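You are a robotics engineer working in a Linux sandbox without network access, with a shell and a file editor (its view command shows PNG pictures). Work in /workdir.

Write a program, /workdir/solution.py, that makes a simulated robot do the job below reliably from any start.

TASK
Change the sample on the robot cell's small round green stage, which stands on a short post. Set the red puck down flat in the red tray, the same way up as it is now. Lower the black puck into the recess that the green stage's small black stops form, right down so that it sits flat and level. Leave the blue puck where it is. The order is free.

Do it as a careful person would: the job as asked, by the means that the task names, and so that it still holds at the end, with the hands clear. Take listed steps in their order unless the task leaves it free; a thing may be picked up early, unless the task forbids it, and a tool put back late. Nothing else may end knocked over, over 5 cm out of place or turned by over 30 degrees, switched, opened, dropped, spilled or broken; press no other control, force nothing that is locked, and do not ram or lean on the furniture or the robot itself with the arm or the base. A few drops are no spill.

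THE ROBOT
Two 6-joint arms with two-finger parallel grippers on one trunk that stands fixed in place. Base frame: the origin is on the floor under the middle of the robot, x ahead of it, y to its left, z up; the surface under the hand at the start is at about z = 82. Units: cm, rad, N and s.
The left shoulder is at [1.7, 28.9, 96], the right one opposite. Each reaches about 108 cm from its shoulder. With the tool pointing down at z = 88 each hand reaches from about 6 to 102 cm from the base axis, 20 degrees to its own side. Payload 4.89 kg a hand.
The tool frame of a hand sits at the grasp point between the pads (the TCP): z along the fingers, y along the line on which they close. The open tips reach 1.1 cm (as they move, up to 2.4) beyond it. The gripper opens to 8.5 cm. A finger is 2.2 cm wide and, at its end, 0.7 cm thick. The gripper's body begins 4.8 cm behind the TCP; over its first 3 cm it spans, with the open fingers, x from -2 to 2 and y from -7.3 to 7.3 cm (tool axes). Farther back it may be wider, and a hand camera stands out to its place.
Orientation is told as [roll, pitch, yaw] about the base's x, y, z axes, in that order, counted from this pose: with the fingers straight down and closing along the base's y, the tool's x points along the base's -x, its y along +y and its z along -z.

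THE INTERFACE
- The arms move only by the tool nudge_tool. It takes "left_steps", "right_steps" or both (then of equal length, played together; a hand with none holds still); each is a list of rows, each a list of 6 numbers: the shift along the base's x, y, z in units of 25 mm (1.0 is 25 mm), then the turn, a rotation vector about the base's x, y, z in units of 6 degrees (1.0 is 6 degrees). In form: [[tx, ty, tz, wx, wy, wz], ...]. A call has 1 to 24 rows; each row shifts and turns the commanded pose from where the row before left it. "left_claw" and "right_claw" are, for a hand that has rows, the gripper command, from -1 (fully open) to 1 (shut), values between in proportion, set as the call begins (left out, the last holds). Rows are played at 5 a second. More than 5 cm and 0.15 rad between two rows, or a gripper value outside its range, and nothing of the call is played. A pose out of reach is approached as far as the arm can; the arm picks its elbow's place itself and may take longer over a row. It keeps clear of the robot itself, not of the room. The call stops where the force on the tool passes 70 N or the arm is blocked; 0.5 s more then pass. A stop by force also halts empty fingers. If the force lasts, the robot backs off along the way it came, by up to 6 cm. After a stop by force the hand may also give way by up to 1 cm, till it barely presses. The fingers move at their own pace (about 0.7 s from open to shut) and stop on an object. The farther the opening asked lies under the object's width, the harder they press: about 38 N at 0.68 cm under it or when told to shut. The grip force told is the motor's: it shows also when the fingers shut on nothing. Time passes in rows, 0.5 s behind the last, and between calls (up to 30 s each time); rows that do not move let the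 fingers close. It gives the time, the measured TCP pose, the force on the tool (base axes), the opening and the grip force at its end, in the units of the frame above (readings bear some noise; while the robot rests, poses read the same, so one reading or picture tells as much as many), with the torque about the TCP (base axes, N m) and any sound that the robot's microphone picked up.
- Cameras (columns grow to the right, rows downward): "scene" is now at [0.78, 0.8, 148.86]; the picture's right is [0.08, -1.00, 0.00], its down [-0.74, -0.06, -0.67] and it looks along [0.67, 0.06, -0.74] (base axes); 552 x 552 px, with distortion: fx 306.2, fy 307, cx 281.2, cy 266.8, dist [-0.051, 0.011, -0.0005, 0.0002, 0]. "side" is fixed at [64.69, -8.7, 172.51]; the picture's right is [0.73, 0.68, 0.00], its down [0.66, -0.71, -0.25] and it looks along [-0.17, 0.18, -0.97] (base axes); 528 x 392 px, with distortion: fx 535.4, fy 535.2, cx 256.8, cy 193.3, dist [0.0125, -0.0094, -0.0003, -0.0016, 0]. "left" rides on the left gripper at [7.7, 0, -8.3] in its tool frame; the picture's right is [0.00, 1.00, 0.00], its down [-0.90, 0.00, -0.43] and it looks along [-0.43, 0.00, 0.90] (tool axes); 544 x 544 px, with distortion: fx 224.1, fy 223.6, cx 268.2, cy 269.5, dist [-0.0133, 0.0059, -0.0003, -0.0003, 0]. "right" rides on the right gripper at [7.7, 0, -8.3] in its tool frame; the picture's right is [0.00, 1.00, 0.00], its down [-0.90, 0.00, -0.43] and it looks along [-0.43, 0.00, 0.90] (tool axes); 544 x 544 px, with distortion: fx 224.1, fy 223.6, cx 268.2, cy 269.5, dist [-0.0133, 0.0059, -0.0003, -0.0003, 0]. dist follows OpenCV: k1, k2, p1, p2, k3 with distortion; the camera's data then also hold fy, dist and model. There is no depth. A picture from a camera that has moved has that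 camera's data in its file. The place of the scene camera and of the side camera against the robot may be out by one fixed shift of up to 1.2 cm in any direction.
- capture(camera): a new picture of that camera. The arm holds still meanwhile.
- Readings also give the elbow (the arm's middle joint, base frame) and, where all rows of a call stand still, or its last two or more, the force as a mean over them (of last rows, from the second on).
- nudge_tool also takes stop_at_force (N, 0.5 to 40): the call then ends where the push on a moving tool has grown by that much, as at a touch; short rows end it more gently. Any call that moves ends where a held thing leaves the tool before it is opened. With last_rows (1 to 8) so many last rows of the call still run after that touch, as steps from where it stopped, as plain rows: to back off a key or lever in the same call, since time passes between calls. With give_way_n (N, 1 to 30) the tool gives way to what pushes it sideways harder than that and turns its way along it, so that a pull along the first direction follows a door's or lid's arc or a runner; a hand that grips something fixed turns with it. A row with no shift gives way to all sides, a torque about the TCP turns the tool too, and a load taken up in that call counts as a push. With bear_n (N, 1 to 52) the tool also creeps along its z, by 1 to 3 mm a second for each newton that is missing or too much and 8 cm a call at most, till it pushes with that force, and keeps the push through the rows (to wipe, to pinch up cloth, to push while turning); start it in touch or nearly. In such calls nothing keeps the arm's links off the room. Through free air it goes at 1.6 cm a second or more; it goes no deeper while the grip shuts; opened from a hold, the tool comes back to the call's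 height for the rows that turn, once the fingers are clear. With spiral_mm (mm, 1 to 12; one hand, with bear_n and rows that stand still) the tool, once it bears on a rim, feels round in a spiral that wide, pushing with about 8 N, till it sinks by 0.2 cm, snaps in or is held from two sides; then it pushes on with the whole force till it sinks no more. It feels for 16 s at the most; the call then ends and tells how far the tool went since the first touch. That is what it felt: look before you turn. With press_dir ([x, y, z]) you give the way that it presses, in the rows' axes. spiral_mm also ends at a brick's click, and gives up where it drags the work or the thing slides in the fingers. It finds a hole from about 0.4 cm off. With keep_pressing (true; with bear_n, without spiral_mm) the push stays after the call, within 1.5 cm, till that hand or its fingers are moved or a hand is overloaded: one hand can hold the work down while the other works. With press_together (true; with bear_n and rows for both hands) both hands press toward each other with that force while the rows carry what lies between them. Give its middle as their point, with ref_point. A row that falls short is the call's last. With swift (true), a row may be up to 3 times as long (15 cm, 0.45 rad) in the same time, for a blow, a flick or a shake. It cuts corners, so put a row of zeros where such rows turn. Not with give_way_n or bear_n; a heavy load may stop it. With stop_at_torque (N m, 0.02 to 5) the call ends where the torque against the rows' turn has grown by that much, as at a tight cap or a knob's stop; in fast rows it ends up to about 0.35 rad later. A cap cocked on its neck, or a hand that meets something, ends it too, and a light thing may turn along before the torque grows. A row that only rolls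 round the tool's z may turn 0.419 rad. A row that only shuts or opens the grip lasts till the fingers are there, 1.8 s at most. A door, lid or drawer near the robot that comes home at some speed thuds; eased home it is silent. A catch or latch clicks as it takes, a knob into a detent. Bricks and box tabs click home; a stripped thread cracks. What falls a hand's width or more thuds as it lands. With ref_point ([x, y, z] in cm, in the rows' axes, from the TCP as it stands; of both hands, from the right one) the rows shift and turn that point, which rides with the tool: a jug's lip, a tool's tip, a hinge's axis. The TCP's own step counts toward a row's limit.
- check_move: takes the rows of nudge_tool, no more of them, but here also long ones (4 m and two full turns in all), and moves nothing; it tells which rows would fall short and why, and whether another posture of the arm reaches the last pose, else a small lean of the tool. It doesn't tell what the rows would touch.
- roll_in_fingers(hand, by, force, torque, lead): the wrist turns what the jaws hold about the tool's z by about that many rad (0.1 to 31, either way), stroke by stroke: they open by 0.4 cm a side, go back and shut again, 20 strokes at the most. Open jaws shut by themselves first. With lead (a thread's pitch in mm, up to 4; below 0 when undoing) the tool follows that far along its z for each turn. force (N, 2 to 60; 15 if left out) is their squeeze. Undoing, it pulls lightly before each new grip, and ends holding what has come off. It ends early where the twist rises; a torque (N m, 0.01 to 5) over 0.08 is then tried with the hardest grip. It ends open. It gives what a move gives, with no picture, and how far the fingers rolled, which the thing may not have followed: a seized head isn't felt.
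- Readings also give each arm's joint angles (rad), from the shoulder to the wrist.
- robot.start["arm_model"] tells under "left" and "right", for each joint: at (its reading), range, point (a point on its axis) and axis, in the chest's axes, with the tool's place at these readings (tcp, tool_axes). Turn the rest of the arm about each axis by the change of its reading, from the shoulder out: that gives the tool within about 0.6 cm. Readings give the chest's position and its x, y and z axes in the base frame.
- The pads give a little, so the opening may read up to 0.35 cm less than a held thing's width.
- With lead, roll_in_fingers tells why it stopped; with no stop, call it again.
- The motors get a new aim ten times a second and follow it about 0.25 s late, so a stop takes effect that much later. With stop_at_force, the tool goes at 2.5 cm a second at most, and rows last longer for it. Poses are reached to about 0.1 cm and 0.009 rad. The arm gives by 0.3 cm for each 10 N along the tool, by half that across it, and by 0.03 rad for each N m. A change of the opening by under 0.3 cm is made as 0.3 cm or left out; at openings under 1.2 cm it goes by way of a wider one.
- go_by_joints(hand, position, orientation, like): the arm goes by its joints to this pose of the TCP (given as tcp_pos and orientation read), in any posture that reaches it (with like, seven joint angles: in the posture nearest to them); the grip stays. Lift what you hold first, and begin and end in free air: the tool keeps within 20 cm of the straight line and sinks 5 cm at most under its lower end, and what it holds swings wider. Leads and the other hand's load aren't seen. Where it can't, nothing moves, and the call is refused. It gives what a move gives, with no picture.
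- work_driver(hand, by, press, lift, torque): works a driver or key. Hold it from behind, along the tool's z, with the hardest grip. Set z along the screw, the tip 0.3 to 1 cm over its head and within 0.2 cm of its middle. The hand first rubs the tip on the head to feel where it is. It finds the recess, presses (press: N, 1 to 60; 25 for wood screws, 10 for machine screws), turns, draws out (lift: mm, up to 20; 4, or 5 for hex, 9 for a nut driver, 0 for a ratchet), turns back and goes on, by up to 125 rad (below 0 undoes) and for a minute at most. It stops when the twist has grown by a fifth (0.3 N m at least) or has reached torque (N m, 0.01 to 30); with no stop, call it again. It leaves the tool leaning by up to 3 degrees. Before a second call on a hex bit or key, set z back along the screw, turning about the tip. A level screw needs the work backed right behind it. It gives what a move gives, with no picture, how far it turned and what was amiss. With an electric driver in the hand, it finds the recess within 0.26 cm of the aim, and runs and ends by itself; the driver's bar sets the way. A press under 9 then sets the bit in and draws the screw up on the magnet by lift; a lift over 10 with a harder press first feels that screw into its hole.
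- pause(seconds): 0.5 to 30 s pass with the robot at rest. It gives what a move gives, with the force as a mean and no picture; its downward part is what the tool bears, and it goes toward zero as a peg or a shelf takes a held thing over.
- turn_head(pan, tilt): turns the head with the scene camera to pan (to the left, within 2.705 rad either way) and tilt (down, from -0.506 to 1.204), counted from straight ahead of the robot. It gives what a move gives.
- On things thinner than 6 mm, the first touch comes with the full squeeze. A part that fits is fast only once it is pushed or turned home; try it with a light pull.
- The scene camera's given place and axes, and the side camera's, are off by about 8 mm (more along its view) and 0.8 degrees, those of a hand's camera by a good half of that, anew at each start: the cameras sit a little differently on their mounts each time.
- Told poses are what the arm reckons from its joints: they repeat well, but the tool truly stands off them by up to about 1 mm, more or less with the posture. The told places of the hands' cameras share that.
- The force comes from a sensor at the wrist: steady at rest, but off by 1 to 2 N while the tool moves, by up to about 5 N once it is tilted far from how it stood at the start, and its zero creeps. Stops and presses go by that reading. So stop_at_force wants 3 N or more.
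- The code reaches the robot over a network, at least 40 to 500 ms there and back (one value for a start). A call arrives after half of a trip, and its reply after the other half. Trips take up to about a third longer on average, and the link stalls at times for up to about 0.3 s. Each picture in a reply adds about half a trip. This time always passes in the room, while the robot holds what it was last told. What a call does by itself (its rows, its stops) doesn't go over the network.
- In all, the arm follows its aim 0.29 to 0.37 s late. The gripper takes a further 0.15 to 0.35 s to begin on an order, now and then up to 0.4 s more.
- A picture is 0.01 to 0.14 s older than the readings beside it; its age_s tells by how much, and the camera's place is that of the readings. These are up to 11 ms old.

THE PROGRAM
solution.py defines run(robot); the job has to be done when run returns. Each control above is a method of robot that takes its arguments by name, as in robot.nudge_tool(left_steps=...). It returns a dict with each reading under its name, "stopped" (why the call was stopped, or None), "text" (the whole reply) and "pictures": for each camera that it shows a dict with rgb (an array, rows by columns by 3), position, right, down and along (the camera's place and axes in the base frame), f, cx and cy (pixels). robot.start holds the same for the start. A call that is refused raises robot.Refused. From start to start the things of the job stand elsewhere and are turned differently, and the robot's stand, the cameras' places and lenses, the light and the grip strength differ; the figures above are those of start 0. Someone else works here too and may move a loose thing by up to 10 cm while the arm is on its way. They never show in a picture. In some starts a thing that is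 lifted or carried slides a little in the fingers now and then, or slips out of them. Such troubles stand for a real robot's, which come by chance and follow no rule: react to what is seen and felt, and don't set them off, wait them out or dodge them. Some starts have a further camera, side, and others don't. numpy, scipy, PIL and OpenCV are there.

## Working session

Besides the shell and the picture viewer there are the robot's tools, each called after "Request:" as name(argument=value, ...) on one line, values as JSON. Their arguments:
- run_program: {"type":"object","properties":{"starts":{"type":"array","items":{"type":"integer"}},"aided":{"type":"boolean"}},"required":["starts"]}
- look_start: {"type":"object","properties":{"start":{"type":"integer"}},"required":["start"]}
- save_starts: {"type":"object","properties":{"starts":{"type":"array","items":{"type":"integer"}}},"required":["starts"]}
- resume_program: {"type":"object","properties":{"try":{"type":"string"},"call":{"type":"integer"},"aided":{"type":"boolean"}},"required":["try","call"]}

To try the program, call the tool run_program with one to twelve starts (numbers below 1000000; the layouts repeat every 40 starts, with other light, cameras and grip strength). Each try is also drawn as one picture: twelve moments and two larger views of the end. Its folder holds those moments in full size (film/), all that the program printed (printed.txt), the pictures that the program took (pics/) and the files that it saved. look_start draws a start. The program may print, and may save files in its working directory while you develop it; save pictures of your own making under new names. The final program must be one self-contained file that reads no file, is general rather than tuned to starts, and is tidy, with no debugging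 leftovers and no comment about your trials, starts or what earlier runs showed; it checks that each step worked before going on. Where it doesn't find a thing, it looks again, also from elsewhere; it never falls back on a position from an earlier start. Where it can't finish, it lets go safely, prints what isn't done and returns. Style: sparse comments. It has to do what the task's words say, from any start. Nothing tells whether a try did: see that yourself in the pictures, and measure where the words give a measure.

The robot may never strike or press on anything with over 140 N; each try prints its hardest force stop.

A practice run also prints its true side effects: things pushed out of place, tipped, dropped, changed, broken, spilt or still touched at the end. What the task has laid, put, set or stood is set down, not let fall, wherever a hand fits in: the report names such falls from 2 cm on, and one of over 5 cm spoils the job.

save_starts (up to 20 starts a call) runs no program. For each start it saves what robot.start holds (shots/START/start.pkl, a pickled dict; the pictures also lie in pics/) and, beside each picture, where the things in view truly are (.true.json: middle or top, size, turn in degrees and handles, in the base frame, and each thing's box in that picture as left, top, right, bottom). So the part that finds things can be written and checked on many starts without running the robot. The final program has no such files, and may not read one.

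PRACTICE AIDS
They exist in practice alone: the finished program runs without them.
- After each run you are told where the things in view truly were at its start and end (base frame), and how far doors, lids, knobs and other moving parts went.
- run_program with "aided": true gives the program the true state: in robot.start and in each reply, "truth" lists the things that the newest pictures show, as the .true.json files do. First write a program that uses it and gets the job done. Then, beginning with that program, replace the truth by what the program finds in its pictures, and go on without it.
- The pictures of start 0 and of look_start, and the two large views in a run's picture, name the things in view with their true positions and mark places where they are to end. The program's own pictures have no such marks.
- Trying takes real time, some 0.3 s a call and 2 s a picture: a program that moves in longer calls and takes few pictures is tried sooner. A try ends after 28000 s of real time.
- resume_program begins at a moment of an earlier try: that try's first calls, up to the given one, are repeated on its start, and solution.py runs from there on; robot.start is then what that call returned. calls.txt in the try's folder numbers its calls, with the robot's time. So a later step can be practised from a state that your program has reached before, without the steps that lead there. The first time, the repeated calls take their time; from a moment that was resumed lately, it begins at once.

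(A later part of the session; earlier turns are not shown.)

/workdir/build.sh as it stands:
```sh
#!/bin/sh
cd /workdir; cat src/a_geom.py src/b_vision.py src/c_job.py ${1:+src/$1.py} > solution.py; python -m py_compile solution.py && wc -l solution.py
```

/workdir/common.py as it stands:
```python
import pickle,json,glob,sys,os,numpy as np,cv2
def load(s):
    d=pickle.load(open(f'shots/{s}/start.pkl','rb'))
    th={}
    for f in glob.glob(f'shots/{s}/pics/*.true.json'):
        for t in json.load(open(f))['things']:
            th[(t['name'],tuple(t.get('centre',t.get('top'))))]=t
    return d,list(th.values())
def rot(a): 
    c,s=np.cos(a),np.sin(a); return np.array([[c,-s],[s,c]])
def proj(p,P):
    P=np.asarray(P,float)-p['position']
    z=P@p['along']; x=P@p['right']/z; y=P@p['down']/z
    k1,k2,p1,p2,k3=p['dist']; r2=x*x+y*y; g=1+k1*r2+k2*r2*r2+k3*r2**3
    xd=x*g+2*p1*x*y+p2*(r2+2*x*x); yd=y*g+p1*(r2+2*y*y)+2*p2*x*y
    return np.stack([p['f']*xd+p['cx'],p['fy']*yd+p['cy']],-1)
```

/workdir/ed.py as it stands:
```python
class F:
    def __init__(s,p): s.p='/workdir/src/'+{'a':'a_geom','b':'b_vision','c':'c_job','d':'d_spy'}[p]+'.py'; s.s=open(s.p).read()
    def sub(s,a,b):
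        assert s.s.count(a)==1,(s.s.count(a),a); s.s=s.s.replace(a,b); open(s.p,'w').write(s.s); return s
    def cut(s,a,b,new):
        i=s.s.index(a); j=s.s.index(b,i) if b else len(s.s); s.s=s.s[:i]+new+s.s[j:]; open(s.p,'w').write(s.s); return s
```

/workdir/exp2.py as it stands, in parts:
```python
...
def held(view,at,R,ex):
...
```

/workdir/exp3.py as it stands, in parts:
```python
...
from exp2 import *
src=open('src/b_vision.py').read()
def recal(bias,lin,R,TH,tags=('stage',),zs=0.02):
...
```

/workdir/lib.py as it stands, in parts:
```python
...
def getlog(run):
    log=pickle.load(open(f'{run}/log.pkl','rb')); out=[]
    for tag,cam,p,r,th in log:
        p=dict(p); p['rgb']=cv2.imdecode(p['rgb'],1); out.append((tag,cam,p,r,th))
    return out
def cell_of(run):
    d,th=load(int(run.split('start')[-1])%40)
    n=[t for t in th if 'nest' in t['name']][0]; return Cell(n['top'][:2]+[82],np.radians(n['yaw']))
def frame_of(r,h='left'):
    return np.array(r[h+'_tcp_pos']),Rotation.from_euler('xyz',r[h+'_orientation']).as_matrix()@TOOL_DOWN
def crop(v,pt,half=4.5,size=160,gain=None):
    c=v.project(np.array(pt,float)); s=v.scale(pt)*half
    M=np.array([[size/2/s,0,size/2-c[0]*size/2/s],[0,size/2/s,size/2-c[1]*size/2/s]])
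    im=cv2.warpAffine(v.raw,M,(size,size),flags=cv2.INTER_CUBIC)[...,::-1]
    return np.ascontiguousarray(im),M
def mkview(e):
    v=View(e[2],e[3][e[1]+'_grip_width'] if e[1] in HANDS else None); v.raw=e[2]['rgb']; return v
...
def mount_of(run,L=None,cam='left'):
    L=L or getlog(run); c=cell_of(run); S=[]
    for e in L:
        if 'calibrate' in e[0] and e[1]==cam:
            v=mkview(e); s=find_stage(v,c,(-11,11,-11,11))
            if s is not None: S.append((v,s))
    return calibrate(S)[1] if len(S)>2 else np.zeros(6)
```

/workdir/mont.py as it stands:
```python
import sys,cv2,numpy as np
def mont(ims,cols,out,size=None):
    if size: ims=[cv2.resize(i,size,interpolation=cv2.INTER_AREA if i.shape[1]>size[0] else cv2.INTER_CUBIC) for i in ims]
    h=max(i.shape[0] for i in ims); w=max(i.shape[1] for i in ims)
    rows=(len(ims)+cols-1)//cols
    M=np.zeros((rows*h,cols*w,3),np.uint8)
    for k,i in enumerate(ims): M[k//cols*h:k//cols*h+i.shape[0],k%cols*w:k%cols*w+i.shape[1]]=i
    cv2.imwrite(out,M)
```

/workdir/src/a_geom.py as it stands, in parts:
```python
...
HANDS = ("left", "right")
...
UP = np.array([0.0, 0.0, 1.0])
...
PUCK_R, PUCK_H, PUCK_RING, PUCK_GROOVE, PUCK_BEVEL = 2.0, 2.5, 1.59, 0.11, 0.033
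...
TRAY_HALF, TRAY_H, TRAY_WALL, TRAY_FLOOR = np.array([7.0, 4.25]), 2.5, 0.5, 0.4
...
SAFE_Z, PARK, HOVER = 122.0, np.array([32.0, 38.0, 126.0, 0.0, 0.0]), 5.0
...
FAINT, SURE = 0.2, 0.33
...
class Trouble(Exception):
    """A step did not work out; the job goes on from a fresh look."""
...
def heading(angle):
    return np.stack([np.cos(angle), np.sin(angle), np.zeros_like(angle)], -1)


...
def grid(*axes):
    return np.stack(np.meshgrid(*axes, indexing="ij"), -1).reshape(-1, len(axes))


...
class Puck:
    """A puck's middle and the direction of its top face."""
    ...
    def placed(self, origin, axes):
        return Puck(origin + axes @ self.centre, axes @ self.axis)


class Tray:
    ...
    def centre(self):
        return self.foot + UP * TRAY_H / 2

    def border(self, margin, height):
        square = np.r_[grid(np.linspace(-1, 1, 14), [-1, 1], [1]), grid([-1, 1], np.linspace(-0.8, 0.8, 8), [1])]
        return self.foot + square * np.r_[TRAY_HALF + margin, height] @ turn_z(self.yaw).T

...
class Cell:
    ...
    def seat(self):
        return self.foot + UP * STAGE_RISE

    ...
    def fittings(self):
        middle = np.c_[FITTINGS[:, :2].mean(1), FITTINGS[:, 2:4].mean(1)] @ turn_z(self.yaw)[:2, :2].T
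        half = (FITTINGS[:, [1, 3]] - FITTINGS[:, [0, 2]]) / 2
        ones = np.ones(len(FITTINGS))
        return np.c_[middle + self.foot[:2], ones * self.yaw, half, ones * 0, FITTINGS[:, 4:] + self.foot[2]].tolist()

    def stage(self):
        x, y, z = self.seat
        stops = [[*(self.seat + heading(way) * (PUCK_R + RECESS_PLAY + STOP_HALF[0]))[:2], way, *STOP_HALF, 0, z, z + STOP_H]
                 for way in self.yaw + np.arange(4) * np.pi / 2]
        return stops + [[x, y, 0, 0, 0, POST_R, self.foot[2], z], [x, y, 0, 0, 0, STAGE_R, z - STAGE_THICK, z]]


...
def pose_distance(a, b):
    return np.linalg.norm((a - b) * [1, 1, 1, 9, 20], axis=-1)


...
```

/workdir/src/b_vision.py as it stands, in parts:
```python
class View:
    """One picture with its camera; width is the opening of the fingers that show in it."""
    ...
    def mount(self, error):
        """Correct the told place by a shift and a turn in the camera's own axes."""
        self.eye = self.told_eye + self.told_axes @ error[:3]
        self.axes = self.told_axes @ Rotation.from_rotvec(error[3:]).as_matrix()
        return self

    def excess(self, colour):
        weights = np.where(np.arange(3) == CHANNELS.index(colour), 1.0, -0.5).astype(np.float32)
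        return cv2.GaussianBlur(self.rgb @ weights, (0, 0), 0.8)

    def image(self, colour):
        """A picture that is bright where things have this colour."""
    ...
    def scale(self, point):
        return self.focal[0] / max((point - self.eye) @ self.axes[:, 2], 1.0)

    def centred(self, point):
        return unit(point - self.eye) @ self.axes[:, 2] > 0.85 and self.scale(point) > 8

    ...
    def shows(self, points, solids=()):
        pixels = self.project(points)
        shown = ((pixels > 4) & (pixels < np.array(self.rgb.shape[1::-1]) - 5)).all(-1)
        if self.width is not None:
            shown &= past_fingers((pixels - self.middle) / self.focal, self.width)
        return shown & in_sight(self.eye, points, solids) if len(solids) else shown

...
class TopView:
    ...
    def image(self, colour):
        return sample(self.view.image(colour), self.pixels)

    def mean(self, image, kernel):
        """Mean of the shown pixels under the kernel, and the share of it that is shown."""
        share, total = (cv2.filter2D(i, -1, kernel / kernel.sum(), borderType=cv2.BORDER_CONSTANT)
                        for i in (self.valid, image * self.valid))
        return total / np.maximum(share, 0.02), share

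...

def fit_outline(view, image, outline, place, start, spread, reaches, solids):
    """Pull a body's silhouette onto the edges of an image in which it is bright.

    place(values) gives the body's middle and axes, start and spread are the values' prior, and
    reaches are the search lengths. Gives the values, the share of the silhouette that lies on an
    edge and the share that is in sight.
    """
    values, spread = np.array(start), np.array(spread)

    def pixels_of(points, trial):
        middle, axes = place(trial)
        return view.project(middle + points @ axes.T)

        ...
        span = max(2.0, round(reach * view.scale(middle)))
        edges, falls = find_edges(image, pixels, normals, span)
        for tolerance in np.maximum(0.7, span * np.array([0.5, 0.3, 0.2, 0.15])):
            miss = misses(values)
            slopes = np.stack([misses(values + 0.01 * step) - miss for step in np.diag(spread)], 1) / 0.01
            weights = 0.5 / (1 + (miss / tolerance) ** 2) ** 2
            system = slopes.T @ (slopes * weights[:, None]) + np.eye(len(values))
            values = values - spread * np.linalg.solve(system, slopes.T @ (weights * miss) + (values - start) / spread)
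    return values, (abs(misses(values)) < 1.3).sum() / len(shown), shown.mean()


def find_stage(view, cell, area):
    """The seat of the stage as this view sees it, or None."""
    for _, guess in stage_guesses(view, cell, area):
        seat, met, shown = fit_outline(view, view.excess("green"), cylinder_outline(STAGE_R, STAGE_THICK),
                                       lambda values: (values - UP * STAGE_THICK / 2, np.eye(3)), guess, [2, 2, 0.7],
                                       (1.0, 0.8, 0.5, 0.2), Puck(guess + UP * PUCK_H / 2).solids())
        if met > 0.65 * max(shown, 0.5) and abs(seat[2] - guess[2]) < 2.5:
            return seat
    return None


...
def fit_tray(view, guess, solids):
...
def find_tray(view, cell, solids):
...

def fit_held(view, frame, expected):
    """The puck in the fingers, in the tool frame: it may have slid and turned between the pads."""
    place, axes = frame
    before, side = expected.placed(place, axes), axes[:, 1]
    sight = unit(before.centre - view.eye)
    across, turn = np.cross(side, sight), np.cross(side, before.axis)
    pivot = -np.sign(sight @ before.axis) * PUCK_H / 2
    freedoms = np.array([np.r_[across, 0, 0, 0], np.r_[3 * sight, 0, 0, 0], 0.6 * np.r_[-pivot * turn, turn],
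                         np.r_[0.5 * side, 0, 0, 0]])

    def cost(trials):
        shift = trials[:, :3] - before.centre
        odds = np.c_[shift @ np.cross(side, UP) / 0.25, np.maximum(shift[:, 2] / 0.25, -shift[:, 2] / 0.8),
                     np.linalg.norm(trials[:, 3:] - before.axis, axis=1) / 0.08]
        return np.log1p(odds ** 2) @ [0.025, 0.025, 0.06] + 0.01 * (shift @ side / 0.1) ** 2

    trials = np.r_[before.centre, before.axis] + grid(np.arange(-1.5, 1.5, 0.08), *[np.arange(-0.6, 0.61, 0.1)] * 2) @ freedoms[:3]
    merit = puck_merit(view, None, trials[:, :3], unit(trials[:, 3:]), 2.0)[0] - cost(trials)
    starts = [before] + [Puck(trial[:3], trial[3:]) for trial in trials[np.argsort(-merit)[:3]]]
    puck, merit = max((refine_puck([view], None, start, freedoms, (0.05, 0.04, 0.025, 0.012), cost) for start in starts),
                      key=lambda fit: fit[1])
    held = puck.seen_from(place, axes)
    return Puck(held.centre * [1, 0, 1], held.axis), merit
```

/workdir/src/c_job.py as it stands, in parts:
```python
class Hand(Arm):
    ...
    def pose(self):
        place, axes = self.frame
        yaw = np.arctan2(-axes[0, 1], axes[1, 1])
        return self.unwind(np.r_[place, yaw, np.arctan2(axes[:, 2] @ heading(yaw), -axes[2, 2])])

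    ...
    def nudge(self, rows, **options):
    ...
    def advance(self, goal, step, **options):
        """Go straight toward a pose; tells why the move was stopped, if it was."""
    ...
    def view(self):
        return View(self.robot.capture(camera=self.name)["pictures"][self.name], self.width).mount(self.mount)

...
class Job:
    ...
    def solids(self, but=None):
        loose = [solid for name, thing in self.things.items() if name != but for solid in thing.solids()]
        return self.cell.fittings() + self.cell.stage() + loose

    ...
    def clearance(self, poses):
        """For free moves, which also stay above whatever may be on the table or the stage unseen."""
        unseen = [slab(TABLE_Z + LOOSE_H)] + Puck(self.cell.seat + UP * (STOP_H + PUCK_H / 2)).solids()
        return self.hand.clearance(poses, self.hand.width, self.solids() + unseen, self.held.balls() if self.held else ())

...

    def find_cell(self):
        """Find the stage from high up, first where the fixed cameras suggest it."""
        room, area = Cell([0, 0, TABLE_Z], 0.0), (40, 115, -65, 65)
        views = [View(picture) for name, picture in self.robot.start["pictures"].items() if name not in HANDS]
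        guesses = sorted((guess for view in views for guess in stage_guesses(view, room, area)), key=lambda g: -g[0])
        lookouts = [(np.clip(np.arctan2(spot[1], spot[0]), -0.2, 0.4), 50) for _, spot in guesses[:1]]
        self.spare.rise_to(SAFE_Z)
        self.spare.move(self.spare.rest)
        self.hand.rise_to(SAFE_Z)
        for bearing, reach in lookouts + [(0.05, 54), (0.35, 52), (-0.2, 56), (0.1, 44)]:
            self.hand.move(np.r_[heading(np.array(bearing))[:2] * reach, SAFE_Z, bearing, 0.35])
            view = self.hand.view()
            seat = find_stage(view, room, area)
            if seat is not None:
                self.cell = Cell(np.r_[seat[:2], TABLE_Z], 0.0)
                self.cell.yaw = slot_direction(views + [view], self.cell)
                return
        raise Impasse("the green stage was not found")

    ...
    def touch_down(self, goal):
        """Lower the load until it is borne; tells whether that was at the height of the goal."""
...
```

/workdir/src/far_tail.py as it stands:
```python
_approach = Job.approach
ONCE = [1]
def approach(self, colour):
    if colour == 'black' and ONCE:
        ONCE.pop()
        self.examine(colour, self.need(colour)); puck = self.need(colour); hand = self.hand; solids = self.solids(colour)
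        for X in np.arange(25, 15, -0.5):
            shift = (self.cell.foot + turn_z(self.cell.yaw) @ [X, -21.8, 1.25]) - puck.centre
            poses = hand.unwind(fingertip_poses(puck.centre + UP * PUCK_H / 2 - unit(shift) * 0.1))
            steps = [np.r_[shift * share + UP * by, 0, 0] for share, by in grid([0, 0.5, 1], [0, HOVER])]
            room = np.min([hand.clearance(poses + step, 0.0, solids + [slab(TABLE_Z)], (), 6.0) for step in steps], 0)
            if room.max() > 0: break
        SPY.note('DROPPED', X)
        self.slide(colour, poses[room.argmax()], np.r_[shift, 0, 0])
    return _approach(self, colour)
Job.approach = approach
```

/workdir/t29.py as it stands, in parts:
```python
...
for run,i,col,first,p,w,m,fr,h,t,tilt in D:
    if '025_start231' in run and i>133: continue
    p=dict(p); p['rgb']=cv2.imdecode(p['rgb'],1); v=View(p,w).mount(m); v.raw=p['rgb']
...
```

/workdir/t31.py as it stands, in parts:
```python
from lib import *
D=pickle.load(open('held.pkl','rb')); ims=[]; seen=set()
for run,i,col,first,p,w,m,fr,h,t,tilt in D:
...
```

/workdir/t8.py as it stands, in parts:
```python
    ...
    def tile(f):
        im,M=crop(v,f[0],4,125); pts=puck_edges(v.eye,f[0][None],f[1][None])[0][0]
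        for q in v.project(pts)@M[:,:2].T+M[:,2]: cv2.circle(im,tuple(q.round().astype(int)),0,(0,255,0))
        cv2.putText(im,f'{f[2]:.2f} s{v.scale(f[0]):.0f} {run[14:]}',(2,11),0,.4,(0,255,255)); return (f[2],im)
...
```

View /workdir/v/a1.png

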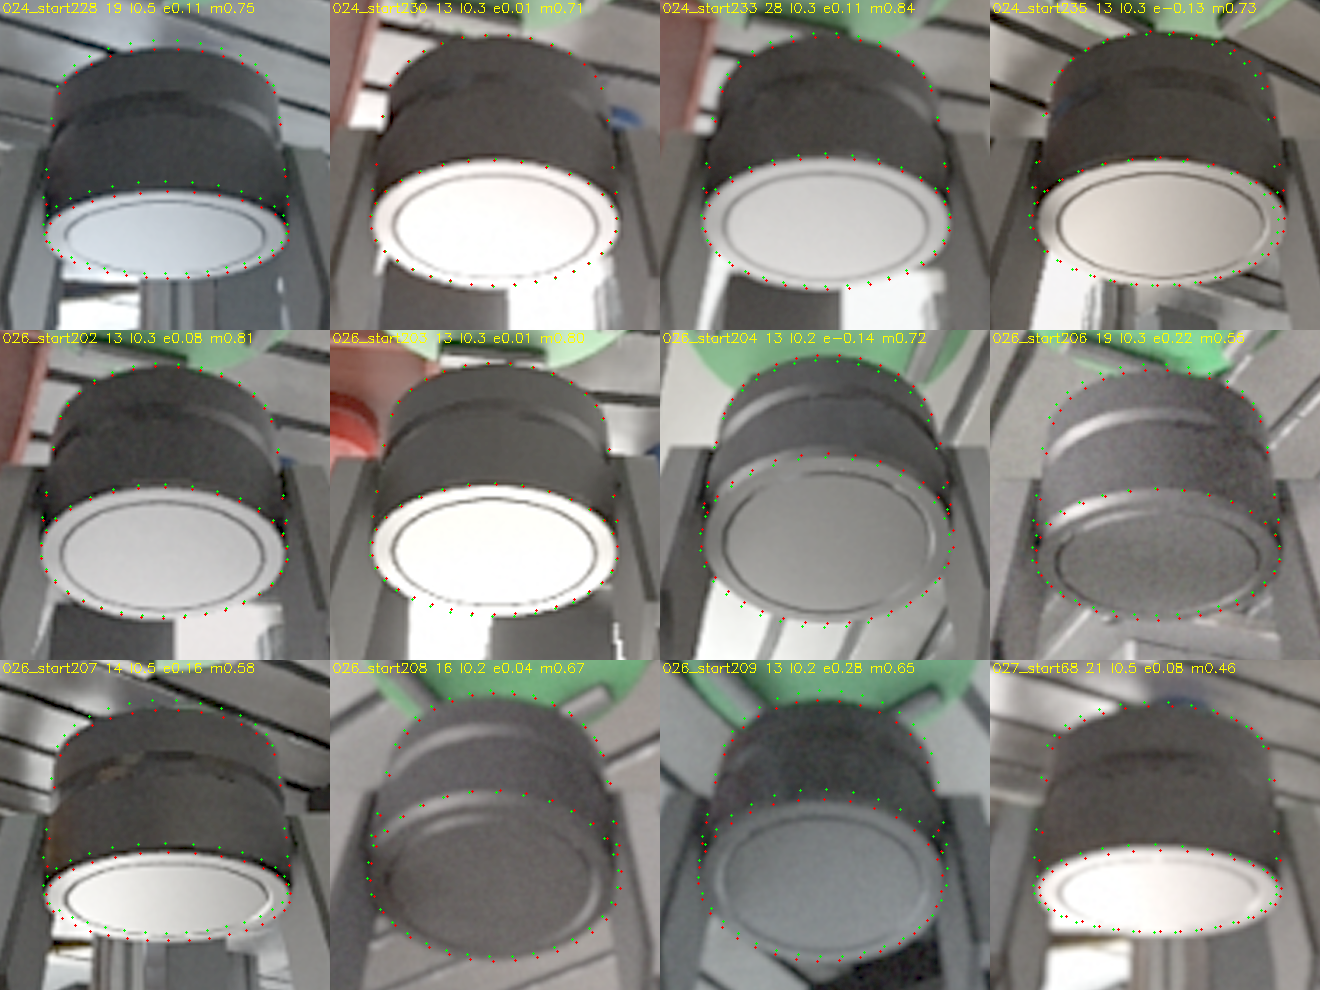

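```bash
cd /workdir && cat > t32.py <<'E'
from lib import *
import inspect
src=open('src/b_vision.py').read(); src=src[src.index('def fit_held'):]
a=sys.argv[1:]
src=src.replace('[0.025, 0.025, 0.06]',f'[{a[0]}, 0.025, {a[1]}]').replace('np.cross(side, UP) / 0.25',f'np.cross(side, UP) / {a[2]}')
exec(src)
D=pickle.load(open('held.pkl','rb')); E={}
for run,i,col,first,p,w,m,fr,h,t,tilt in D:
    if '025_start231' in run and i>133 or col=='red' and abs(h[1][0])<.1 and np.linalg.norm(t-h[0])<.2: continue
    p=dict(p); p['rgb']=cv2.imdecode(p['rgb'],1); v=View(p,w).mount(m)
    f,me=fit_held(v,fr,Puck(*h))
    if me<FAINT: f=Puck(*h)
    H=np.cross(fr[1][:,1],UP); err=fr[1]@(f.centre-t); E.setdefault((col,round(-np.arcsin(h[1][0]),1)+0) if col=='black' else (col,0),[]).append((err@H,err[2],fr[1]@(h[0]-t)@H,np.degrees(f.placed(*fr).tilt)-tilt))
for k in sorted(E):
    e,z,pr,ti=np.array(E[k]).T; print(k[0],k[1],len(e),'mean %.2f rms %.2f max %.2f | z mean %.2f max %.2f | prior rms %.2f max %.2f | tilt max %.0f'%(e.mean(),np.sqrt(np.mean(e*e)),abs(e).max(),z.mean(),abs(z).max(),np.sqrt(np.mean(pr*pr)),abs(pr).max(),abs(ti).max()))
E
export OMP_NUM_THREADS=1 OPENBLAS_NUM_THREADS=1; (python t32.py 0.025 0.06 0.25 > o1 & python t32.py 0.1 0.06 0.3 > o2; wait; python t32.py 0.3 0.06 0.4 > o3 & python t32.py 0.6 0.06 0.4 > o4; wait); tail -n 20 o1 o2 o3 o4
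```

```text
==> o1 <==
black -0.3 3 mean -0.03 rms 0.04 max 0.06 | z mean 0.08 max 0.13 | prior rms 0.14 max 0.19 | tilt max 3
black -0.2 3 mean -0.10 rms 0.11 max 0.16 | z mean 0.09 max 0.14 | prior rms 0.08 max 0.12 | tilt max 2
black 0.0 41 mean 0.01 rms 0.11 max 0.52 | z mean 0.01 max 0.51 | prior rms 0.10 max 0.28 | tilt max 10
black 0.2 12 mean 0.05 rms 0.15 max 0.33 | z mean 0.01 max 0.14 | prior rms 0.11 max 0.18 | tilt max 3
black 0.3 20 mean 0.02 rms 0.12 max 0.30 | z mean 0.02 max 0.22 | prior rms 0.13 max 0.25 | tilt max 4
black 0.5 13 mean 0.15 rms 0.17 max 0.29 | z mean 0.03 max 0.11 | prior rms 0.13 max 0.21 | tilt max 1
black 0.7 17 mean 0.18 rms 0.32 max 0.85 | z mean 0.01 max 0.34 | prior rms 0.16 max 0.26 | tilt max 12
red 0 30 mean -0.02 rms 0.15 max 0.28 | z mean 0.15 max 0.78 | prior rms 0.16 max 0.36 | tilt max 4

==> o2 <==
black -0.3 3 mean -0.03 rms 0.03 max 0.05 | z mean 0.08 max 0.11 | prior rms 0.14 max 0.19 | tilt max 3
black -0.2 3 mean -0.09 rms 0.10 max 0.15 | z mean 0.08 max 0.11 | prior rms 0.08 max 0.12 | tilt max 2
black 0.0 41 mean -0.00 rms 0.07 max 0.15 | z mean 0.03 max 0.38 | prior rms 0.10 max 0.28 | tilt max 11
black 0.2 12 mean 0.05 rms 0.13 max 0.26 | z mean 0.02 max 0.09 | prior rms 0.11 max 0.18 | tilt max 3
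black 0.3 20 mean 0.03 rms 0.11 max 0.21 | z mean 0.02 max 0.12 | prior rms 0.13 max 0.25 | tilt max 4
black 0.5 13 mean 0.14 rms 0.16 max 0.25 | z mean 0.03 max 0.11 | prior rms 0.13 max 0.21 | tilt max 2
black 0.7 17 mean 0.13 rms 0.18 max 0.31 | z mean 0.03 max 0.33 | prior rms 0.16 max 0.26 | tilt max 12
red 0 30 mean -0.03 rms 0.16 max 0.36 | z mean 0.15 max 0.78 | prior rms 0.16 max 0.36 | tilt max 8

==> o3 <==
black -0.3 3 mean -0.04 rms 0.04 max 0.05 | z mean 0.11 max 0.14 | prior rms 0.14 max 0.19 | tilt max 3
black -0.2 3 mean -0.09 rms 0.10 max 0.15 | z mean 0.08 max 0.11 | prior rms 0.08 max 0.12 | tilt max 2
black 0.0 41 mean 0.00 rms 0.06 max 0.15 | z mean 0.03 max 0.17 | prior rms 0.10 max 0.28 | tilt max 11
black 0.2 12 mean 0.05 rms 0.11 max 0.23 | z mean 0.01 max 0.12 | prior rms 0.11 max 0.18 | tilt max 3
black 0.3 20 mean 0.02 rms 0.11 max 0.21 | z mean 0.02 max 0.12 | prior rms 0.13 max 0.25 | tilt max 4
black 0.5 13 mean 0.13 rms 0.15 max 0.24 | z mean 0.04 max 0.12 | prior rms 0.13 max 0.21 | tilt max 1
black 0.7 17 mean 0.13 rms 0.16 max 0.26 | z mean 0.03 max 0.34 | prior rms 0.16 max 0.26 | tilt max 12
red 0 30 mean -0.03 rms 0.17 max 0.36 | z mean 0.15 max 0.78 | prior rms 0.16 max 0.36 | tilt max 8

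==> o4 <==
black -0.3 3 mean -0.05 rms 0.05 max 0.07 | z mean 0.13 max 0.14 | prior rms 0.14 max 0.19 | tilt max 3
black -0.2 3 mean -0.09 rms 0.10 max 0.15 | z mean 0.08 max 0.11 | prior rms 0.08 max 0.12 | tilt max 2
black 0.0 41 mean 0.01 rms 0.07 max 0.20 | z mean 0.02 max 0.20 | prior rms 0.10 max 0.28 | tilt max 7
black 0.2 12 mean 0.06 rms 0.11 max 0.22 | z mean 0.01 max 0.15 | prior rms 0.11 max 0.18 | tilt max 3
black 0.3 20 mean 0.01 rms 0.12 max 0.22 | z mean 0.03 max 0.12 | prior rms 0.13 max 0.25 | tilt max 3
black 0.5 13 mean 0.13 rms 0.15 max 0.24 | z mean 0.04 max 0.12 | prior rms 0.13 max 0.21 | tilt max 1
black 0.7 17 mean 0.13 rms 0.16 max 0.26 | z mean 0.03 max 0.37 | prior rms 0.16 max 0.26 | tilt max 11
red 0 30 mean -0.04 rms 0.16 max 0.36 | z mean 0.14 max 0.78 | prior rms 0.16 max 0.36 | tilt max 8
```

```bash
cd /workdir && cat > t33.py <<'E'
from lib import *
D=pickle.load(open('held.pkl','rb')); R={}
for run,i,col,first,p,w,m,fr,h,t,tilt in D:
    if col=='black': R[run]=(i,fr,h,t,tilt)
for run,(i,fr,h,t,tilt) in R.items():
    d=fr[0]+fr[1]@t-cell_of(run).seat
    print(run[5:],i,'lean %.1f'%-np.arcsin(h[1][0]),'along %.2f side %.2f z %.2f'%(d@np.cross(fr[1][:,1],UP),d@fr[1][:,1],d[2]),tilt,open(run+'/trace.txt').read().count('touch_down -> False'))
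E
python t33.py | sort -k4 -n
```

```text
024_start229 15 lean -0.3 along 0.14 side 0.00 z 1.30 3 0
026_start211 32 lean -0.2 along 0.09 side -0.05 z 1.30 2 0
024_start224 15 lean 0.0 along 0.09 side 0.04 z 1.40 3 0
024_start225 16 lean 0.0 along 0.20 side 0.00 z 1.40 3 0
024_start226 16 lean 0.0 along 0.00 side -0.10 z 1.30 0 0
024_start227 15 lean 0.0 along -0.13 side 0.06 z 1.30 2 0
024_start232 15 lean 0.0 along -0.10 side -0.02 z 1.30 2 0
024_start234 46 lean 0.0 along 0.00 side 0.00 z 1.30 2 0
025_start200 51 lean 0.0 along 0.00 side 0.00 z 1.30 0 0
025_start231 126 lean 0.0 along 0.00 side -0.09 z 1.30 1 0
026_start201 28 lean 0.0 along 0.00 side -0.00 z 1.30 0 0
026_start205 17 lean 0.0 along -0.10 side 0.02 z 1.30 1 0
026_start210 15 lean 0.0 along -0.14 side -0.02 z 1.30 2 0
027_start71 39 lean 0.0 along -0.13 side -0.06 z 1.30 2 0
028_start79 45 lean 0.0 along 0.10 side -0.02 z 1.60 12 4
024_start228 29 lean 0.2 along -0.05 side 0.09 z 1.30 2 0
026_start204 15 lean 0.2 along 0.13 side 0.06 z 1.30 0 0
026_start208 18 lean 0.2 along -0.02 side -0.09 z 1.30 3 0
026_start209 15 lean 0.2 along -0.22 side -0.05 z 1.30 0 0
024_start230 15 lean 0.3 along -0.10 side 0.02 z 1.30 0 0
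024_start233 30 lean 0.3 along 0.00 side 0.01 z 1.30 1 0
024_start235 15 lean 0.3 along 0.14 side 0.04 z 1.30 0 0
026_start202 15 lean 0.3 along 0.09 side -0.03 z 1.30 0 0
026_start203 15 lean 0.3 along 0.02 side 0.11 z 1.30 0 0
026_start206 23 lean 0.3 along -0.13 side -0.06 z 1.30 3 1
026_start207 16 lean 0.5 along -0.09 side 0.06 z 1.30 1 0
027_start68 23 lean 0.5 along -0.05 side -0.08 z 1.30 1 0
028_start71 24 lean 0.5 along -0.14 side -0.03 z 1.30 1 0
027_start79 33 lean 0.7 along 0.10 side 0.01 z 1.30 1 0
028_start68 28 lean 0.7 along -0.92 side 0.00 z 2.20 12 3
```

```bash
cd /workdir && cat > t34.py <<'E'
from lib import *
for run in sorted(glob.glob('runs/02[4-8]*')):
    L=pickle.load(open(run+'/log.pkl','rb')); c=cell_of(run); i=0
    while i<len(L)-1:
        a,b=L[i],L[i+1]
        if a[0].endswith('touch_down') and b[0].endswith('touch_down'):
            h=a[1]; fr=frame_of(b[3],h); T=min([t for t in b[4] if 'workp' in t['name']],key=lambda t:np.linalg.norm(t['centre']-fr[0])); d=T['centre']-c.seat
            if np.linalg.norm(d)<4:
                F=np.array(b[3][h+'_force'])-a[3][h+'_force']; M=np.array(b[3][h+'_ft_torque'])-a[3][h+'_ft_torque']
                r=100*np.cross(F,M)/(F@F); r=r+F/F[2]*(c.seat[2]+.3-fr[0][2]-r[2])
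                print(run[5:],i+1,'off',d,T['tilt'],'F',F,'M',M,'contact-seat',(fr[0]+r-c.seat)[:2])
            i+=2
        else: i+=1
E
python t34.py | cut -c1-170
```

```text
024_start224 15 off [0.  0.1 1.4] 3 F [-0.8  1.8  1.3] M [-0.16 -0.1   0.03] contact-seat [  9.28 -16.51]
024_start225 16 off [0.  0.2 1.4] 3 F [-0.9  0.1  0.9] M [ 0.   -0.09  0.02] contact-seat [13.1   0.77]
024_start226 16 off [ 0.  -0.1  1.3] 0 F [0.5 0.6 0.7] M [-0.09  0.01  0.01] contact-seat [ -5.86 -13.22]
024_start227 15 off [-0.1 -0.1  1.3] 2 F [-0.3 -0.3  0.7] M [ 0.02 -0.01  0.  ] contact-seat [2.74 3.8 ]
024_start228 29 off [-0.1  0.   1.3] 2 F [-0.3  0.8  0.3] M [-0.08 -0.08 -0.02] contact-seat [ 15.21 -42.38]
024_start229 15 off [-0.1  0.1  1.3] 3 F [-0.4  0.4  0.8] M [-0.08 -0.08  0.01] contact-seat [ 11.72 -10.7 ]
024_start230 15 off [0.  0.1 1.3] 0 F [ 0.  -0.1  0.7] M [ 0.02 -0.01 -0.01] contact-seat [1.52 3.87]
024_start232 15 off [ 0.  -0.1  1.3] 2 F [ 0.1 -0.4  1. ] M [ 0.07 -0.07  0.  ] contact-seat [5.53 7.92]
024_start233 30 off [0.  0.  1.3] 1 F [ 0.4 -0.5  0.4] M [0.07 0.05 0.  ] contact-seat [-16.24  21.28]
024_start234 46 off [0.  0.  1.3] 2 F [-0.2  0.2  1.2] M [ 0.01 -0.01  0.  ] contact-seat [1.24 0.34]
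024_start235 15 off [ 0.1 -0.1  1.3] 0 F [-0.1  0.1  1. ] M [0. 0. 0.] contact-seat [0.12 0.24]
025_start200 51 off [0.  0.  1.3] 0 F [ 0.3 -0.4  1.1] M [ 0.06  0.02 -0.01] contact-seat [-2.76  6.92]
025_start231 126 off [-0.1  0.   1.3] 1 F [-0.2 -0.1  0.9] M [ 0.02 -0.01  0.  ] contact-seat [1.88 2.59]
026_start201 28 off [0.  0.  1.3] 0 F [-0.2 -0.1  0. ] M [ 0.04 -0.02 -0.01] contact-seat [inf inf]
026_start202 15 off [ 0.  -0.1  1.3] 0 F [0.6 0.1 1.7] M [ 0.    0.07 -0.04] contact-seat [-5.55  0.89]
026_start203 15 off [0.1 0.  1.3] 0 F [-0.1 -0.3  1.2] M [0.02 0.   0.03] contact-seat [-0.34  3.21]
026_start204 15 off [0.1 0.1 1.3] 0 F [ 0.3 -0.1  0.4] M [ 0.02  0.01 -0.01] contact-seat [-4.89  5.42]
026_start205 17 off [-0.1  0.   1.3] 1 F [-0.3  0.1  0.4] M [-0.01  0.03  0.01] contact-seat [-4.52 -0.39]
026_start206 21 off [-0.3 -0.2  1.8] 3 F [1.6 0.9 1.1] M [-0.1   0.21  0.  ] contact-seat [-24.52 -13.23]
026_start206 23 off [-0.1 -0.1  1.3] 3 F [0.3 0.2 1.1] M [-0.02  0.03  0.05] contact-seat [-3.37 -3.69]
026_start207 16 off [0.  0.1 1.3] 1 F [-0.6 -0.3  0.5] M [-0.02 -0.11  0.03] contact-seat [20.37  8.88]
026_start208 18 off [ 0.  -0.1  1.3] 3 F [-1.  -0.3  1.1] M [ 0.04 -0.09 -0.01] contact-seat [11.29  3.43]
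026_start209 15 off [-0.2  0.1  1.3] 0 F [0.4 0.3 1. ] M [-0.05  0.04  0.02] contact-seat [-5.24 -6.2 ]
026_start210 15 off [-0.1 -0.1  1.3] 2 F [0.  0.  1.6] M [ 0.02 -0.03 -0.02] contact-seat [1.91 1.33]
026_start211 32 off [0.  0.1 1.3] 2 F [0.1 0.3 1.4] M [-0.02  0.09 -0.01] contact-seat [-6.68 -1.77]
027_start68 23 off [-0.1  0.   1.3] 1 F [-0.2  0.6  0.8] M [-0.09 -0.06  0.01] contact-seat [  7.12 -13.22]
027_start71 26 off [-0.1  0.1  1.3] 1 F [-1.1  0.3  1.7] M [ 0.01 -0.05  0.05] contact-seat [4.82 1.57]
027_start71 39 off [-0.1 -0.1  1.3] 2 F [-0.2  0.5  0.9] M [-0.05 -0.09  0.01] contact-seat [ 9.32 -7.76]
027_start79 33 off [0.1 0.  1.3] 1 F [0.3 0.3 0.9] M [-0.03  0.04 -0.05] contact-seat [-7.79 -2.92]
028_start68 22 off [-1.   0.2  2.2] 11 F [0.4 0.4 0.5] M [-0.04 -0.03 -0.08] contact-seat [-8.53 -0.73]
028_start68 26 off [-0.6 -0.8  2.2] 11 F [0.6 0.6 1.2] M [-0.08  0.03 -0.02] contact-seat [-6.98 -8.87]
028_start68 28 off [-0.6 -0.7  2.2] 12 F [0.4 0.1 1.6] M [-0.02  0.06  0.05] contact-seat [-5.88 -3.71]
028_start71 24 off [-0.1  0.1  1.3] 1 F [ 0.2 -0.7  0.8] M [0.05 0.   0.03] contact-seat [-3.76  8.97]
028_start79 22 off [-0.6  0.2  2. ] 4 F [ 0.4 -0.4  0.8] M [0.04 0.04 0.01] contact-seat [-8.75  6.98]
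028_start79 24 off [-0.6  0.2  2.2] 12 F [-0.2  0.   1.8] M [ 0.03  0.08 -0.02] contact-seat [-5.85  2.17]
028_start79 43 off [ 0.  -0.1  1.6] 12 F [ 0.1 -0.5  1.2] M [ 0.02 -0.01  0.  ] contact-seat [0.44 2.63]
028_start79 45 off [ 0.  -0.1  1.6] 12 F [ 0.  -0.3  1.3] M [0.06 0.04 0.02] contact-seat [-3.18  5.01]/workdir/t34.py:10: RuntimeWarning: divide by zero encountered in divide
  r=100*np.cross(F,M)/(F@F); r=r+F/F[2]*(c.seat[2]+.3-fr[0][2]-r[2])
/workdir/t34.py:10: RuntimeWarning: invalid value encountered in divide
  r=100*np.cross(F,M)/(F@F); r=r+F/F[2]*(c.seat[2]+.3-fr[0][2]-r[2])
```

```bash
cd /workdir && cp -r src src_bak3 && cat > e.py <<'E'
from ed import F
a=F('a')
a.cut('''    polar, azimuth = np.arccos(puck.axis[2])''','''    poses = np.c_[np.tile(puck.centre''','''    azimuth = np.arctan2(puck.axis[1], puck.axis[0])
    if held.width == PUCK_H:
        turns = grid([azimuth - held.axis[1] * np.pi / 2], np.linspace(-1, 1, 7 * (puck.tilt > 1.3)))
    else:
        yaws = azimuth + np.array([0, np.pi]) if puck.tilt > 0.25 else np.radians(np.arange(0, 360, 10))
        turns = np.c_[yaws, upright - np.arctan2(heading(yaws) @ puck.axis, puck.axis[2])]
''')
b=F('b')
b.sub('np.cross(side, UP) / 0.25, np','np.cross(side, UP) / 0.4, np').sub('[0.025, 0.025, 0.06]','[0.25, 0.025, 0.06]')
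c=F('c')
c.sub('self.carried = self.held = None\n        self.exit_height','self.carried = self.grasped = self.held = None\n        self.exit_height')
c.sub('self.carried, self.held = colour, held','self.carried, self.grasped, self.held = colour, held, held')
c.sub('fit_held(view, self.hand.frame, self.held)','fit_held(view, self.hand.frame, self.grasped)')
c.sub('3 * np.exp(-room / 0.2), np.inf)','3 * np.exp(-np.maximum(room, -1) / 0.2), np.inf)')
c.cut('''        if not len(poses):
            raise Trouble("the hand would have''','''    def plan_slide''','''        nearest = poses[np.argsort(pose_distance(poses, near))[:1]]
        if not len(nearest) or self.hand.clearance(nearest, self.hand.width, self.cell.fittings())[0] < -0.5:
            raise Trouble("the hand would have to lean or reach too far")
        return nearest[0]

''')
c.sub('return poses[best], np.r_[shifts[k], 0, 0]','return poses[best], shifts[k]')
c.sub('''        self.hand.advance(self.hand.pose + shift, 0.3, bear_n=8, press_dir=[0, 0, -1])
''','''        steps = np.r_[[-0.25 * UP], np.tile(shift / 20, (20, 1))]
        self.hand.nudge(np.c_[steps / ROW_SHIFT, 0 * steps], stop_at_force=25)
''').sub('puck.centre + shift[:3], puck.axis','puck.centre + shift, puck.axis')
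c.sub('axis=0) / 2.5, turns / np.radians(6)]','axis=0) / ROW_SHIFT, turns / ROW_TURN]')
a.sub('SAFE_Z, PARK,','ROW_SHIFT, ROW_TURN = 2.5, np.radians(6)\nSAFE_Z, PARK,')
c.sub('''        if not self.touch_down(goal):
            self.touch_down(goal)
''','''        for offset in (0.0, 0.25, -0.25, 0.0):
            if self.touch_down(Puck(goal.centre + heading(self.hand.pose[3]) * offset, goal.axis)):
                break
''')
E
python e.py; sed -i 's/np.r_\[shift, 0, 0\])$/shift)/' src/far_tail.py; tail -3 src/far_tail.py
cat > t22.py <<'E'
from lib import *
src=open('src/b_vision.py').read(); src=src[src.index('def fit_outline'):src.index('def find_stage')]
if len(sys.argv)>1: exec(src.replace('< 1.3)',f'< {sys.argv[1]})'))
rows=[]
for run in sorted(glob.glob('runs/024*')+glob.glob('runs/028*')):
    L=getlog(run); c=cell_of(run); m={h:mount_of(run,L,h) for h in HANDS}; mine=[]
    for i,e in enumerate(L):
        T=[t for t in e[4] or [] if 'tray' in t['name'] and 'centre' in t]
        if not T or 'find_cell' in e[0]: continue
        T=Tray(T[0]['centre'][:2]+[82],np.radians(T[0]['yaw'])); v=mkview(e).mount(m[e[1]])
        S=c.fittings()+c.stage()+[s for t in e[4] if 'workp' in t['name'] for s in Puck(t['centre']).solids()]
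        chk=v.shows(T.border(0,TRAY_H),S).mean()>.7 and v.scale(T.centre)>=7; t,me=find_tray(v,c,S); err=np.linalg.norm(t.foot-T.foot) if t else 9
        rows.append((chk,me,err)); mine+=[me]*int(chk)
        if me>.33 and err>.6 or chk and (err>.9): print(run[5:],i,e[0][-14:],chk,'%.2f %.2f sc %.0f'%(me,err,v.scale(T.centre)),v.centred(T.centre))
    print(run[5:],len(mine),np.percentile(mine,[0,25,50]) if mine else '')
B=np.array(rows); ok=B[:,1]>.33; print(ok.sum(),np.median(B[ok,2]))
E
export OMP_NUM_THREADS=1 OPENBLAS_NUM_THREADS=1; (python t22.py > o1 & python t22.py "max(1.3, 0.18*view.scale(middle))" > o2; wait); paste o1 o2 | cut -c1-150
```

```text
        self.slide(colour, poses[room.argmax()], shift)
    return _approach(self, colour)
Job.approach = approach
024_start224 13 [0.24 0.31 0.39]	024_start224 13 [0.24 0.31 0.39]
024_start225 5 d/approach:red True 0.43 0.75 sc 7 False	024_start225 5 d/approach:red True 0.43 0.75 sc 7 False
024_start225 6 d/approach:red True 0.43 0.74 sc 7 False	024_start225 6 d/approach:red True 0.43 0.74 sc 7 False
024_start225 15 [0.24 0.32 0.34]	024_start225 15 [0.24 0.32 0.34]
024_start226 15 [0.17 0.25 0.3 ]	024_start226 15 [0.17 0.25 0.3 ]
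024_start227 13 [0.23 0.26 0.3 ]	024_start227 13 [0.23 0.26 0.3 ]
024_start228 24  True -0.04 3.93 sc 10 True	024_start228 24  True -0.04 3.93 sc 10 True
024_start228 19 [-0.04  0.26  0.33]	024_start228 19 [-0.04  0.26  0.33]
024_start229 16 [0.25 0.3  0.41]	024_start229 16 [0.25 0.3  0.41]
024_start230 10 [0.28 0.34 0.47]	024_start230 10 [0.28 0.34 0.47]
024_start231 13 [0.23 0.25 0.32]	024_start231 13 [0.23 0.25 0.32]
024_start232 13 [0.25 0.3  0.37]	024_start232 13 [0.25 0.3  0.37]
024_start233 17 [0.17 0.29 0.33]	024_start233 17 [0.17 0.29 0.33]
024_start234 2 /calibrate False 0.52 0.61 sc 7 False	024_start234 2 /calibrate False 0.52 0.61 sc 7 False
024_start234 37 /place/carry True 0.23 1.12 sc 16 True	024_start234 37 /place/carry True 0.23 1.12 sc 16 True
024_start234 22 [0.16 0.26 0.3 ]	024_start234 22 [0.16 0.26 0.3 ]
024_start235 14 ace/touch_down True 0.23 3.07 sc 9 True	024_start235 14 ace/touch_down True 0.23 3.07 sc 9 True
024_start235 27 in_place:black True 0.34 0.63 sc 7 False	024_start235 27 in_place:black True 0.34 0.63 sc 7 False
024_start235 18 [0.23 0.26 0.32]	024_start235 18 [0.23 0.26 0.32]
028_start68 13 [0.17 0.29 0.35]	028_start68 13 [0.17 0.29 0.35]
028_start71 23 ace/touch_down True 0.46 3.12 sc 9 True	028_start71 23 ace/touch_down True 0.46 3.12 sc 9 True
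028_start71 24 ace/touch_down True 0.44 3.11 sc 9 True	028_start71 24 ace/touch_down True 0.44 3.11 sc 9 True
028_start71 17 [0.25 0.33 0.38]	028_start71 17 [0.25 0.33 0.38]
028_start79 20 [0.15 0.25 0.32]	028_start79 20 [0.15 0.25 0.32]
156 0.17618440569050617	156 0.17618440569050617
```

```bash
cd /workdir && cat > t35.py <<'E'
from lib import *
import lib
src=open('src/b_vision.py').read(); src=src[src.index('def fit_outline'):src.index('def find_stage')]
exec(src.replace('    return values, (abs','    global DBG; DBG=(pixels_of(points,values),edges,falls,normals)\n    return values, (abs'),lib.__dict__)
ims=[]
for a in sys.argv[1:]:
    r,i=a.split(':'); run=glob.glob('runs/'+r)[0]; L=getlog(run); c=cell_of(run); e=L[int(i)]
    T=[t for t in e[4] or [] if 'tray' in t['name'] and 'centre' in t]
    T=Tray(T[0]['centre'][:2]+[82],np.radians(T[0]['yaw'])); v=mkview(e).mount(mount_of(run,L,e[1]))
    S=c.fittings()+c.stage()+[s for t in e[4] if 'workp' in t['name'] for s in Puck(t['centre']).solids()]
    t,me=fit_tray(v,T,S); P,E,Fa,N=lib.DBG
    im,M=crop(v,T.centre,10,440)
    for p,q,f,n in zip(P,E,Fa,N):
        col=(255,0,0) if f<=.04 else (0,255,0) if abs((p-q)@n)<1.3 else (0,255,255)
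        cv2.circle(im,tuple(map(int,np.round(p@M[:,:2].T+M[:,2]))),2,col,-1)
    cv2.putText(im,f'{a} m{me:.2f} e{np.linalg.norm(t.foot-T.foot):.2f} sc{v.scale(T.centre):.0f}',(2,12),0,.45,(0,255,255)); ims.append(im)
mont(ims,3,'v/a1.png')
E
python t35.py 028_start79:2 028_start79:3 024_start226:2 024_start226:3 024_start227:2 024_start227:4
```

```text
(no output)
```

View /workdir/v/a1.png

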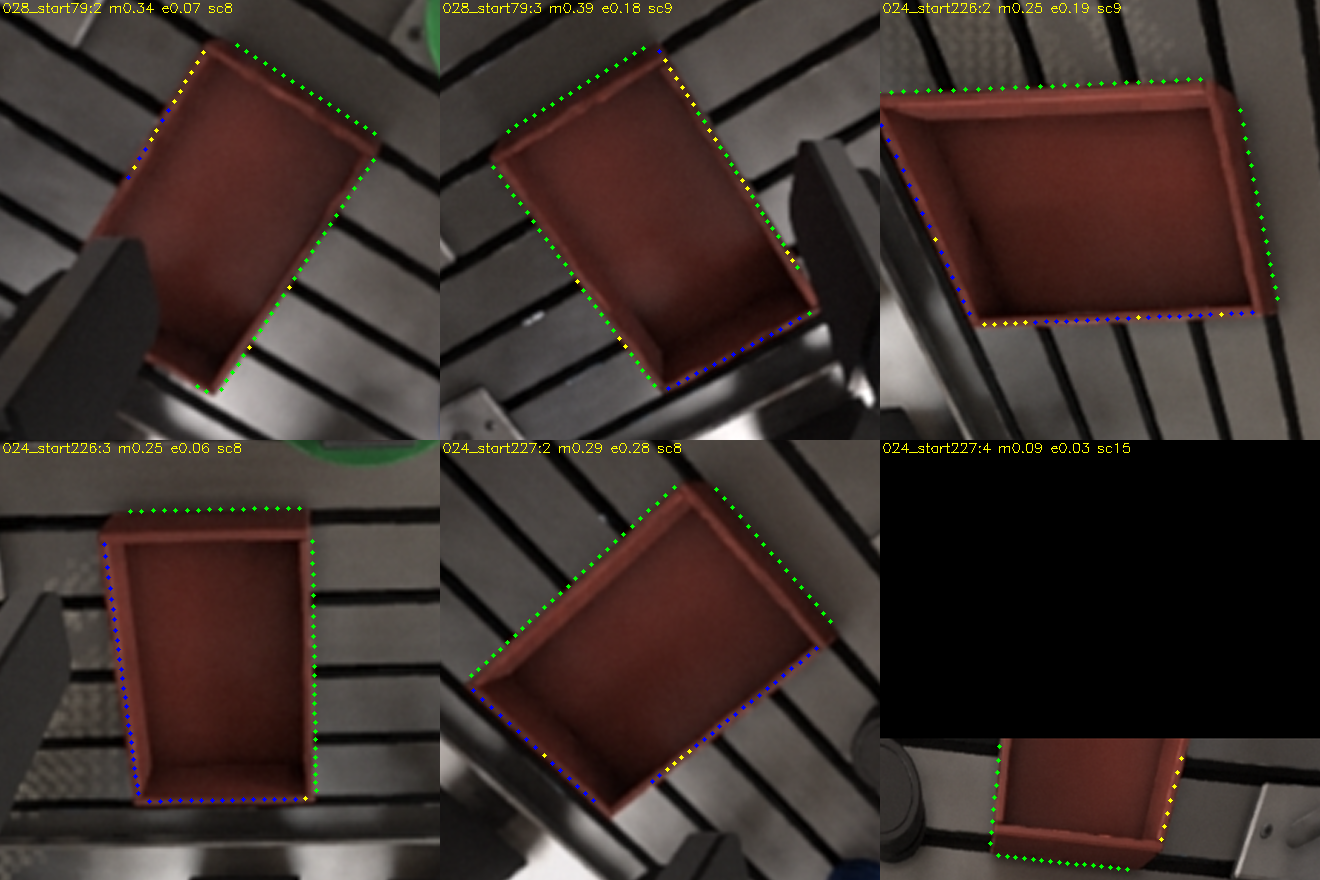

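```bash
cd /workdir && python - <<'E'
s=open('t22.py').read()
s=s.replace("src=src[src.index('def fit_outline'):src.index('def find_stage')]","src=src[src.index('def fit_tray'):src.index('def find_tray')]; import lib")
s=s.replace("exec(src.replace('< 1.3)',f'< {sys.argv[1]})'))","exec(src.replace('(red, (0.5, 0.25))',sys.argv[1]).replace(' - 0.05',sys.argv[2]),lib.__dict__)")
open('t22.py','w').write(s)
E
export OMP_NUM_THREADS=1 OPENBLAS_NUM_THREADS=1; (python t22.py "(2*view.excess('red'), (0.5, 0.25))" "" > o1 & python t22.py "(red, (0.5, 0.25))" "+0.1" > o2; wait); cat o1; echo; cat o2
```

```text
024_start224 13 [0.55 0.61 0.64]
024_start225 15 [0.48 0.57 0.65]
024_start226 15 [0.36 0.56 0.7 ]
024_start227 13 [0.38 0.56 0.71]
024_start228 24  True 0.04 3.90 sc 10 True
024_start228 19 [0.04 0.58 0.7 ]
024_start229 16 [0.51 0.57 0.71]
024_start230 13 /place/carry False 0.38 3.17 sc 7 False
024_start230 10 [0.5  0.57 0.72]
024_start231 13 [0.45 0.62 0.69]
024_start232 13 [0.44 0.63 0.72]
024_start233 17 [0.46 0.59 0.69]
024_start234 22 [0.26 0.57 0.65]
024_start235 14 ace/touch_down True 0.36 2.99 sc 9 True
024_start235 25 in_place:black False 0.39 3.06 sc 8 True
024_start235 18 [0.35 0.58 0.72]
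028_start68 13 [0.09 0.54 0.65]
028_start71 23 ace/touch_down True 0.42 2.99 sc 9 True
028_start71 24 ace/touch_down True 0.38 2.98 sc 9 True
028_start71 17 [0.38 0.66 0.74]
028_start79 20 [0.39 0.55 0.65]
307 0.08686928595687764

024_start224 13 [0.25 0.32 0.42]
024_start225 15 [0.26 0.41 0.47]
024_start226 15 [0.27 0.34 0.46]
024_start227 13 [0.27 0.36 0.48]
024_start228 24  True -0.04 3.70 sc 10 True
024_start228 19 [-0.04  0.24  0.32]
024_start229 16 [0.24 0.31 0.33]
024_start230 10 [0.22 0.3  0.43]
024_start231 13 [0.28 0.34 0.44]
024_start232 13 [0.25 0.31 0.33]
024_start233 17 [0.23 0.31 0.42]
024_start234 18  True 0.36 0.77 sc 8 True
024_start234 22 [0.14 0.22 0.32]
024_start235 14 ace/touch_down True 0.18 2.83 sc 9 True
024_start235 18 [0.18 0.34 0.48]
028_start68 34 /in_place:red True 0.34 0.75 sc 14 True
028_start68 13 [0.16 0.26 0.34]
028_start71 23 ace/touch_down True 0.24 2.83 sc 9 True
028_start71 24 ace/touch_down True 0.19 2.80 sc 9 True
028_start71 17 [0.15 0.31 0.39]
028_start79 20 [0.22 0.29 0.34]
176 0.15366694378461623
```

```bash
cd /workdir && cat > e.py <<'E'
from ed import F
b=F('b')
b.sub('''    values, red = np.r_[guess.centre[:2], guess.yaw], view.image("red")
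''','''    values = np.r_[guess.centre[:2], guess.yaw]
''').sub('((np.minimum(red, 0.48), (2.0, 1.0)), (red, (0.5, 0.25)))','((np.minimum(view.image("red"), 0.48), (2.0, 1.0)), (2 * view.excess("red"), (0.5, 0.25)))')
b.sub('max(shown, 0.85) - 0.25','max(shown, 0.85) - 0.37')
E
python e.py && ./build.sh d_spy
```

```text
1470 solution.py
```

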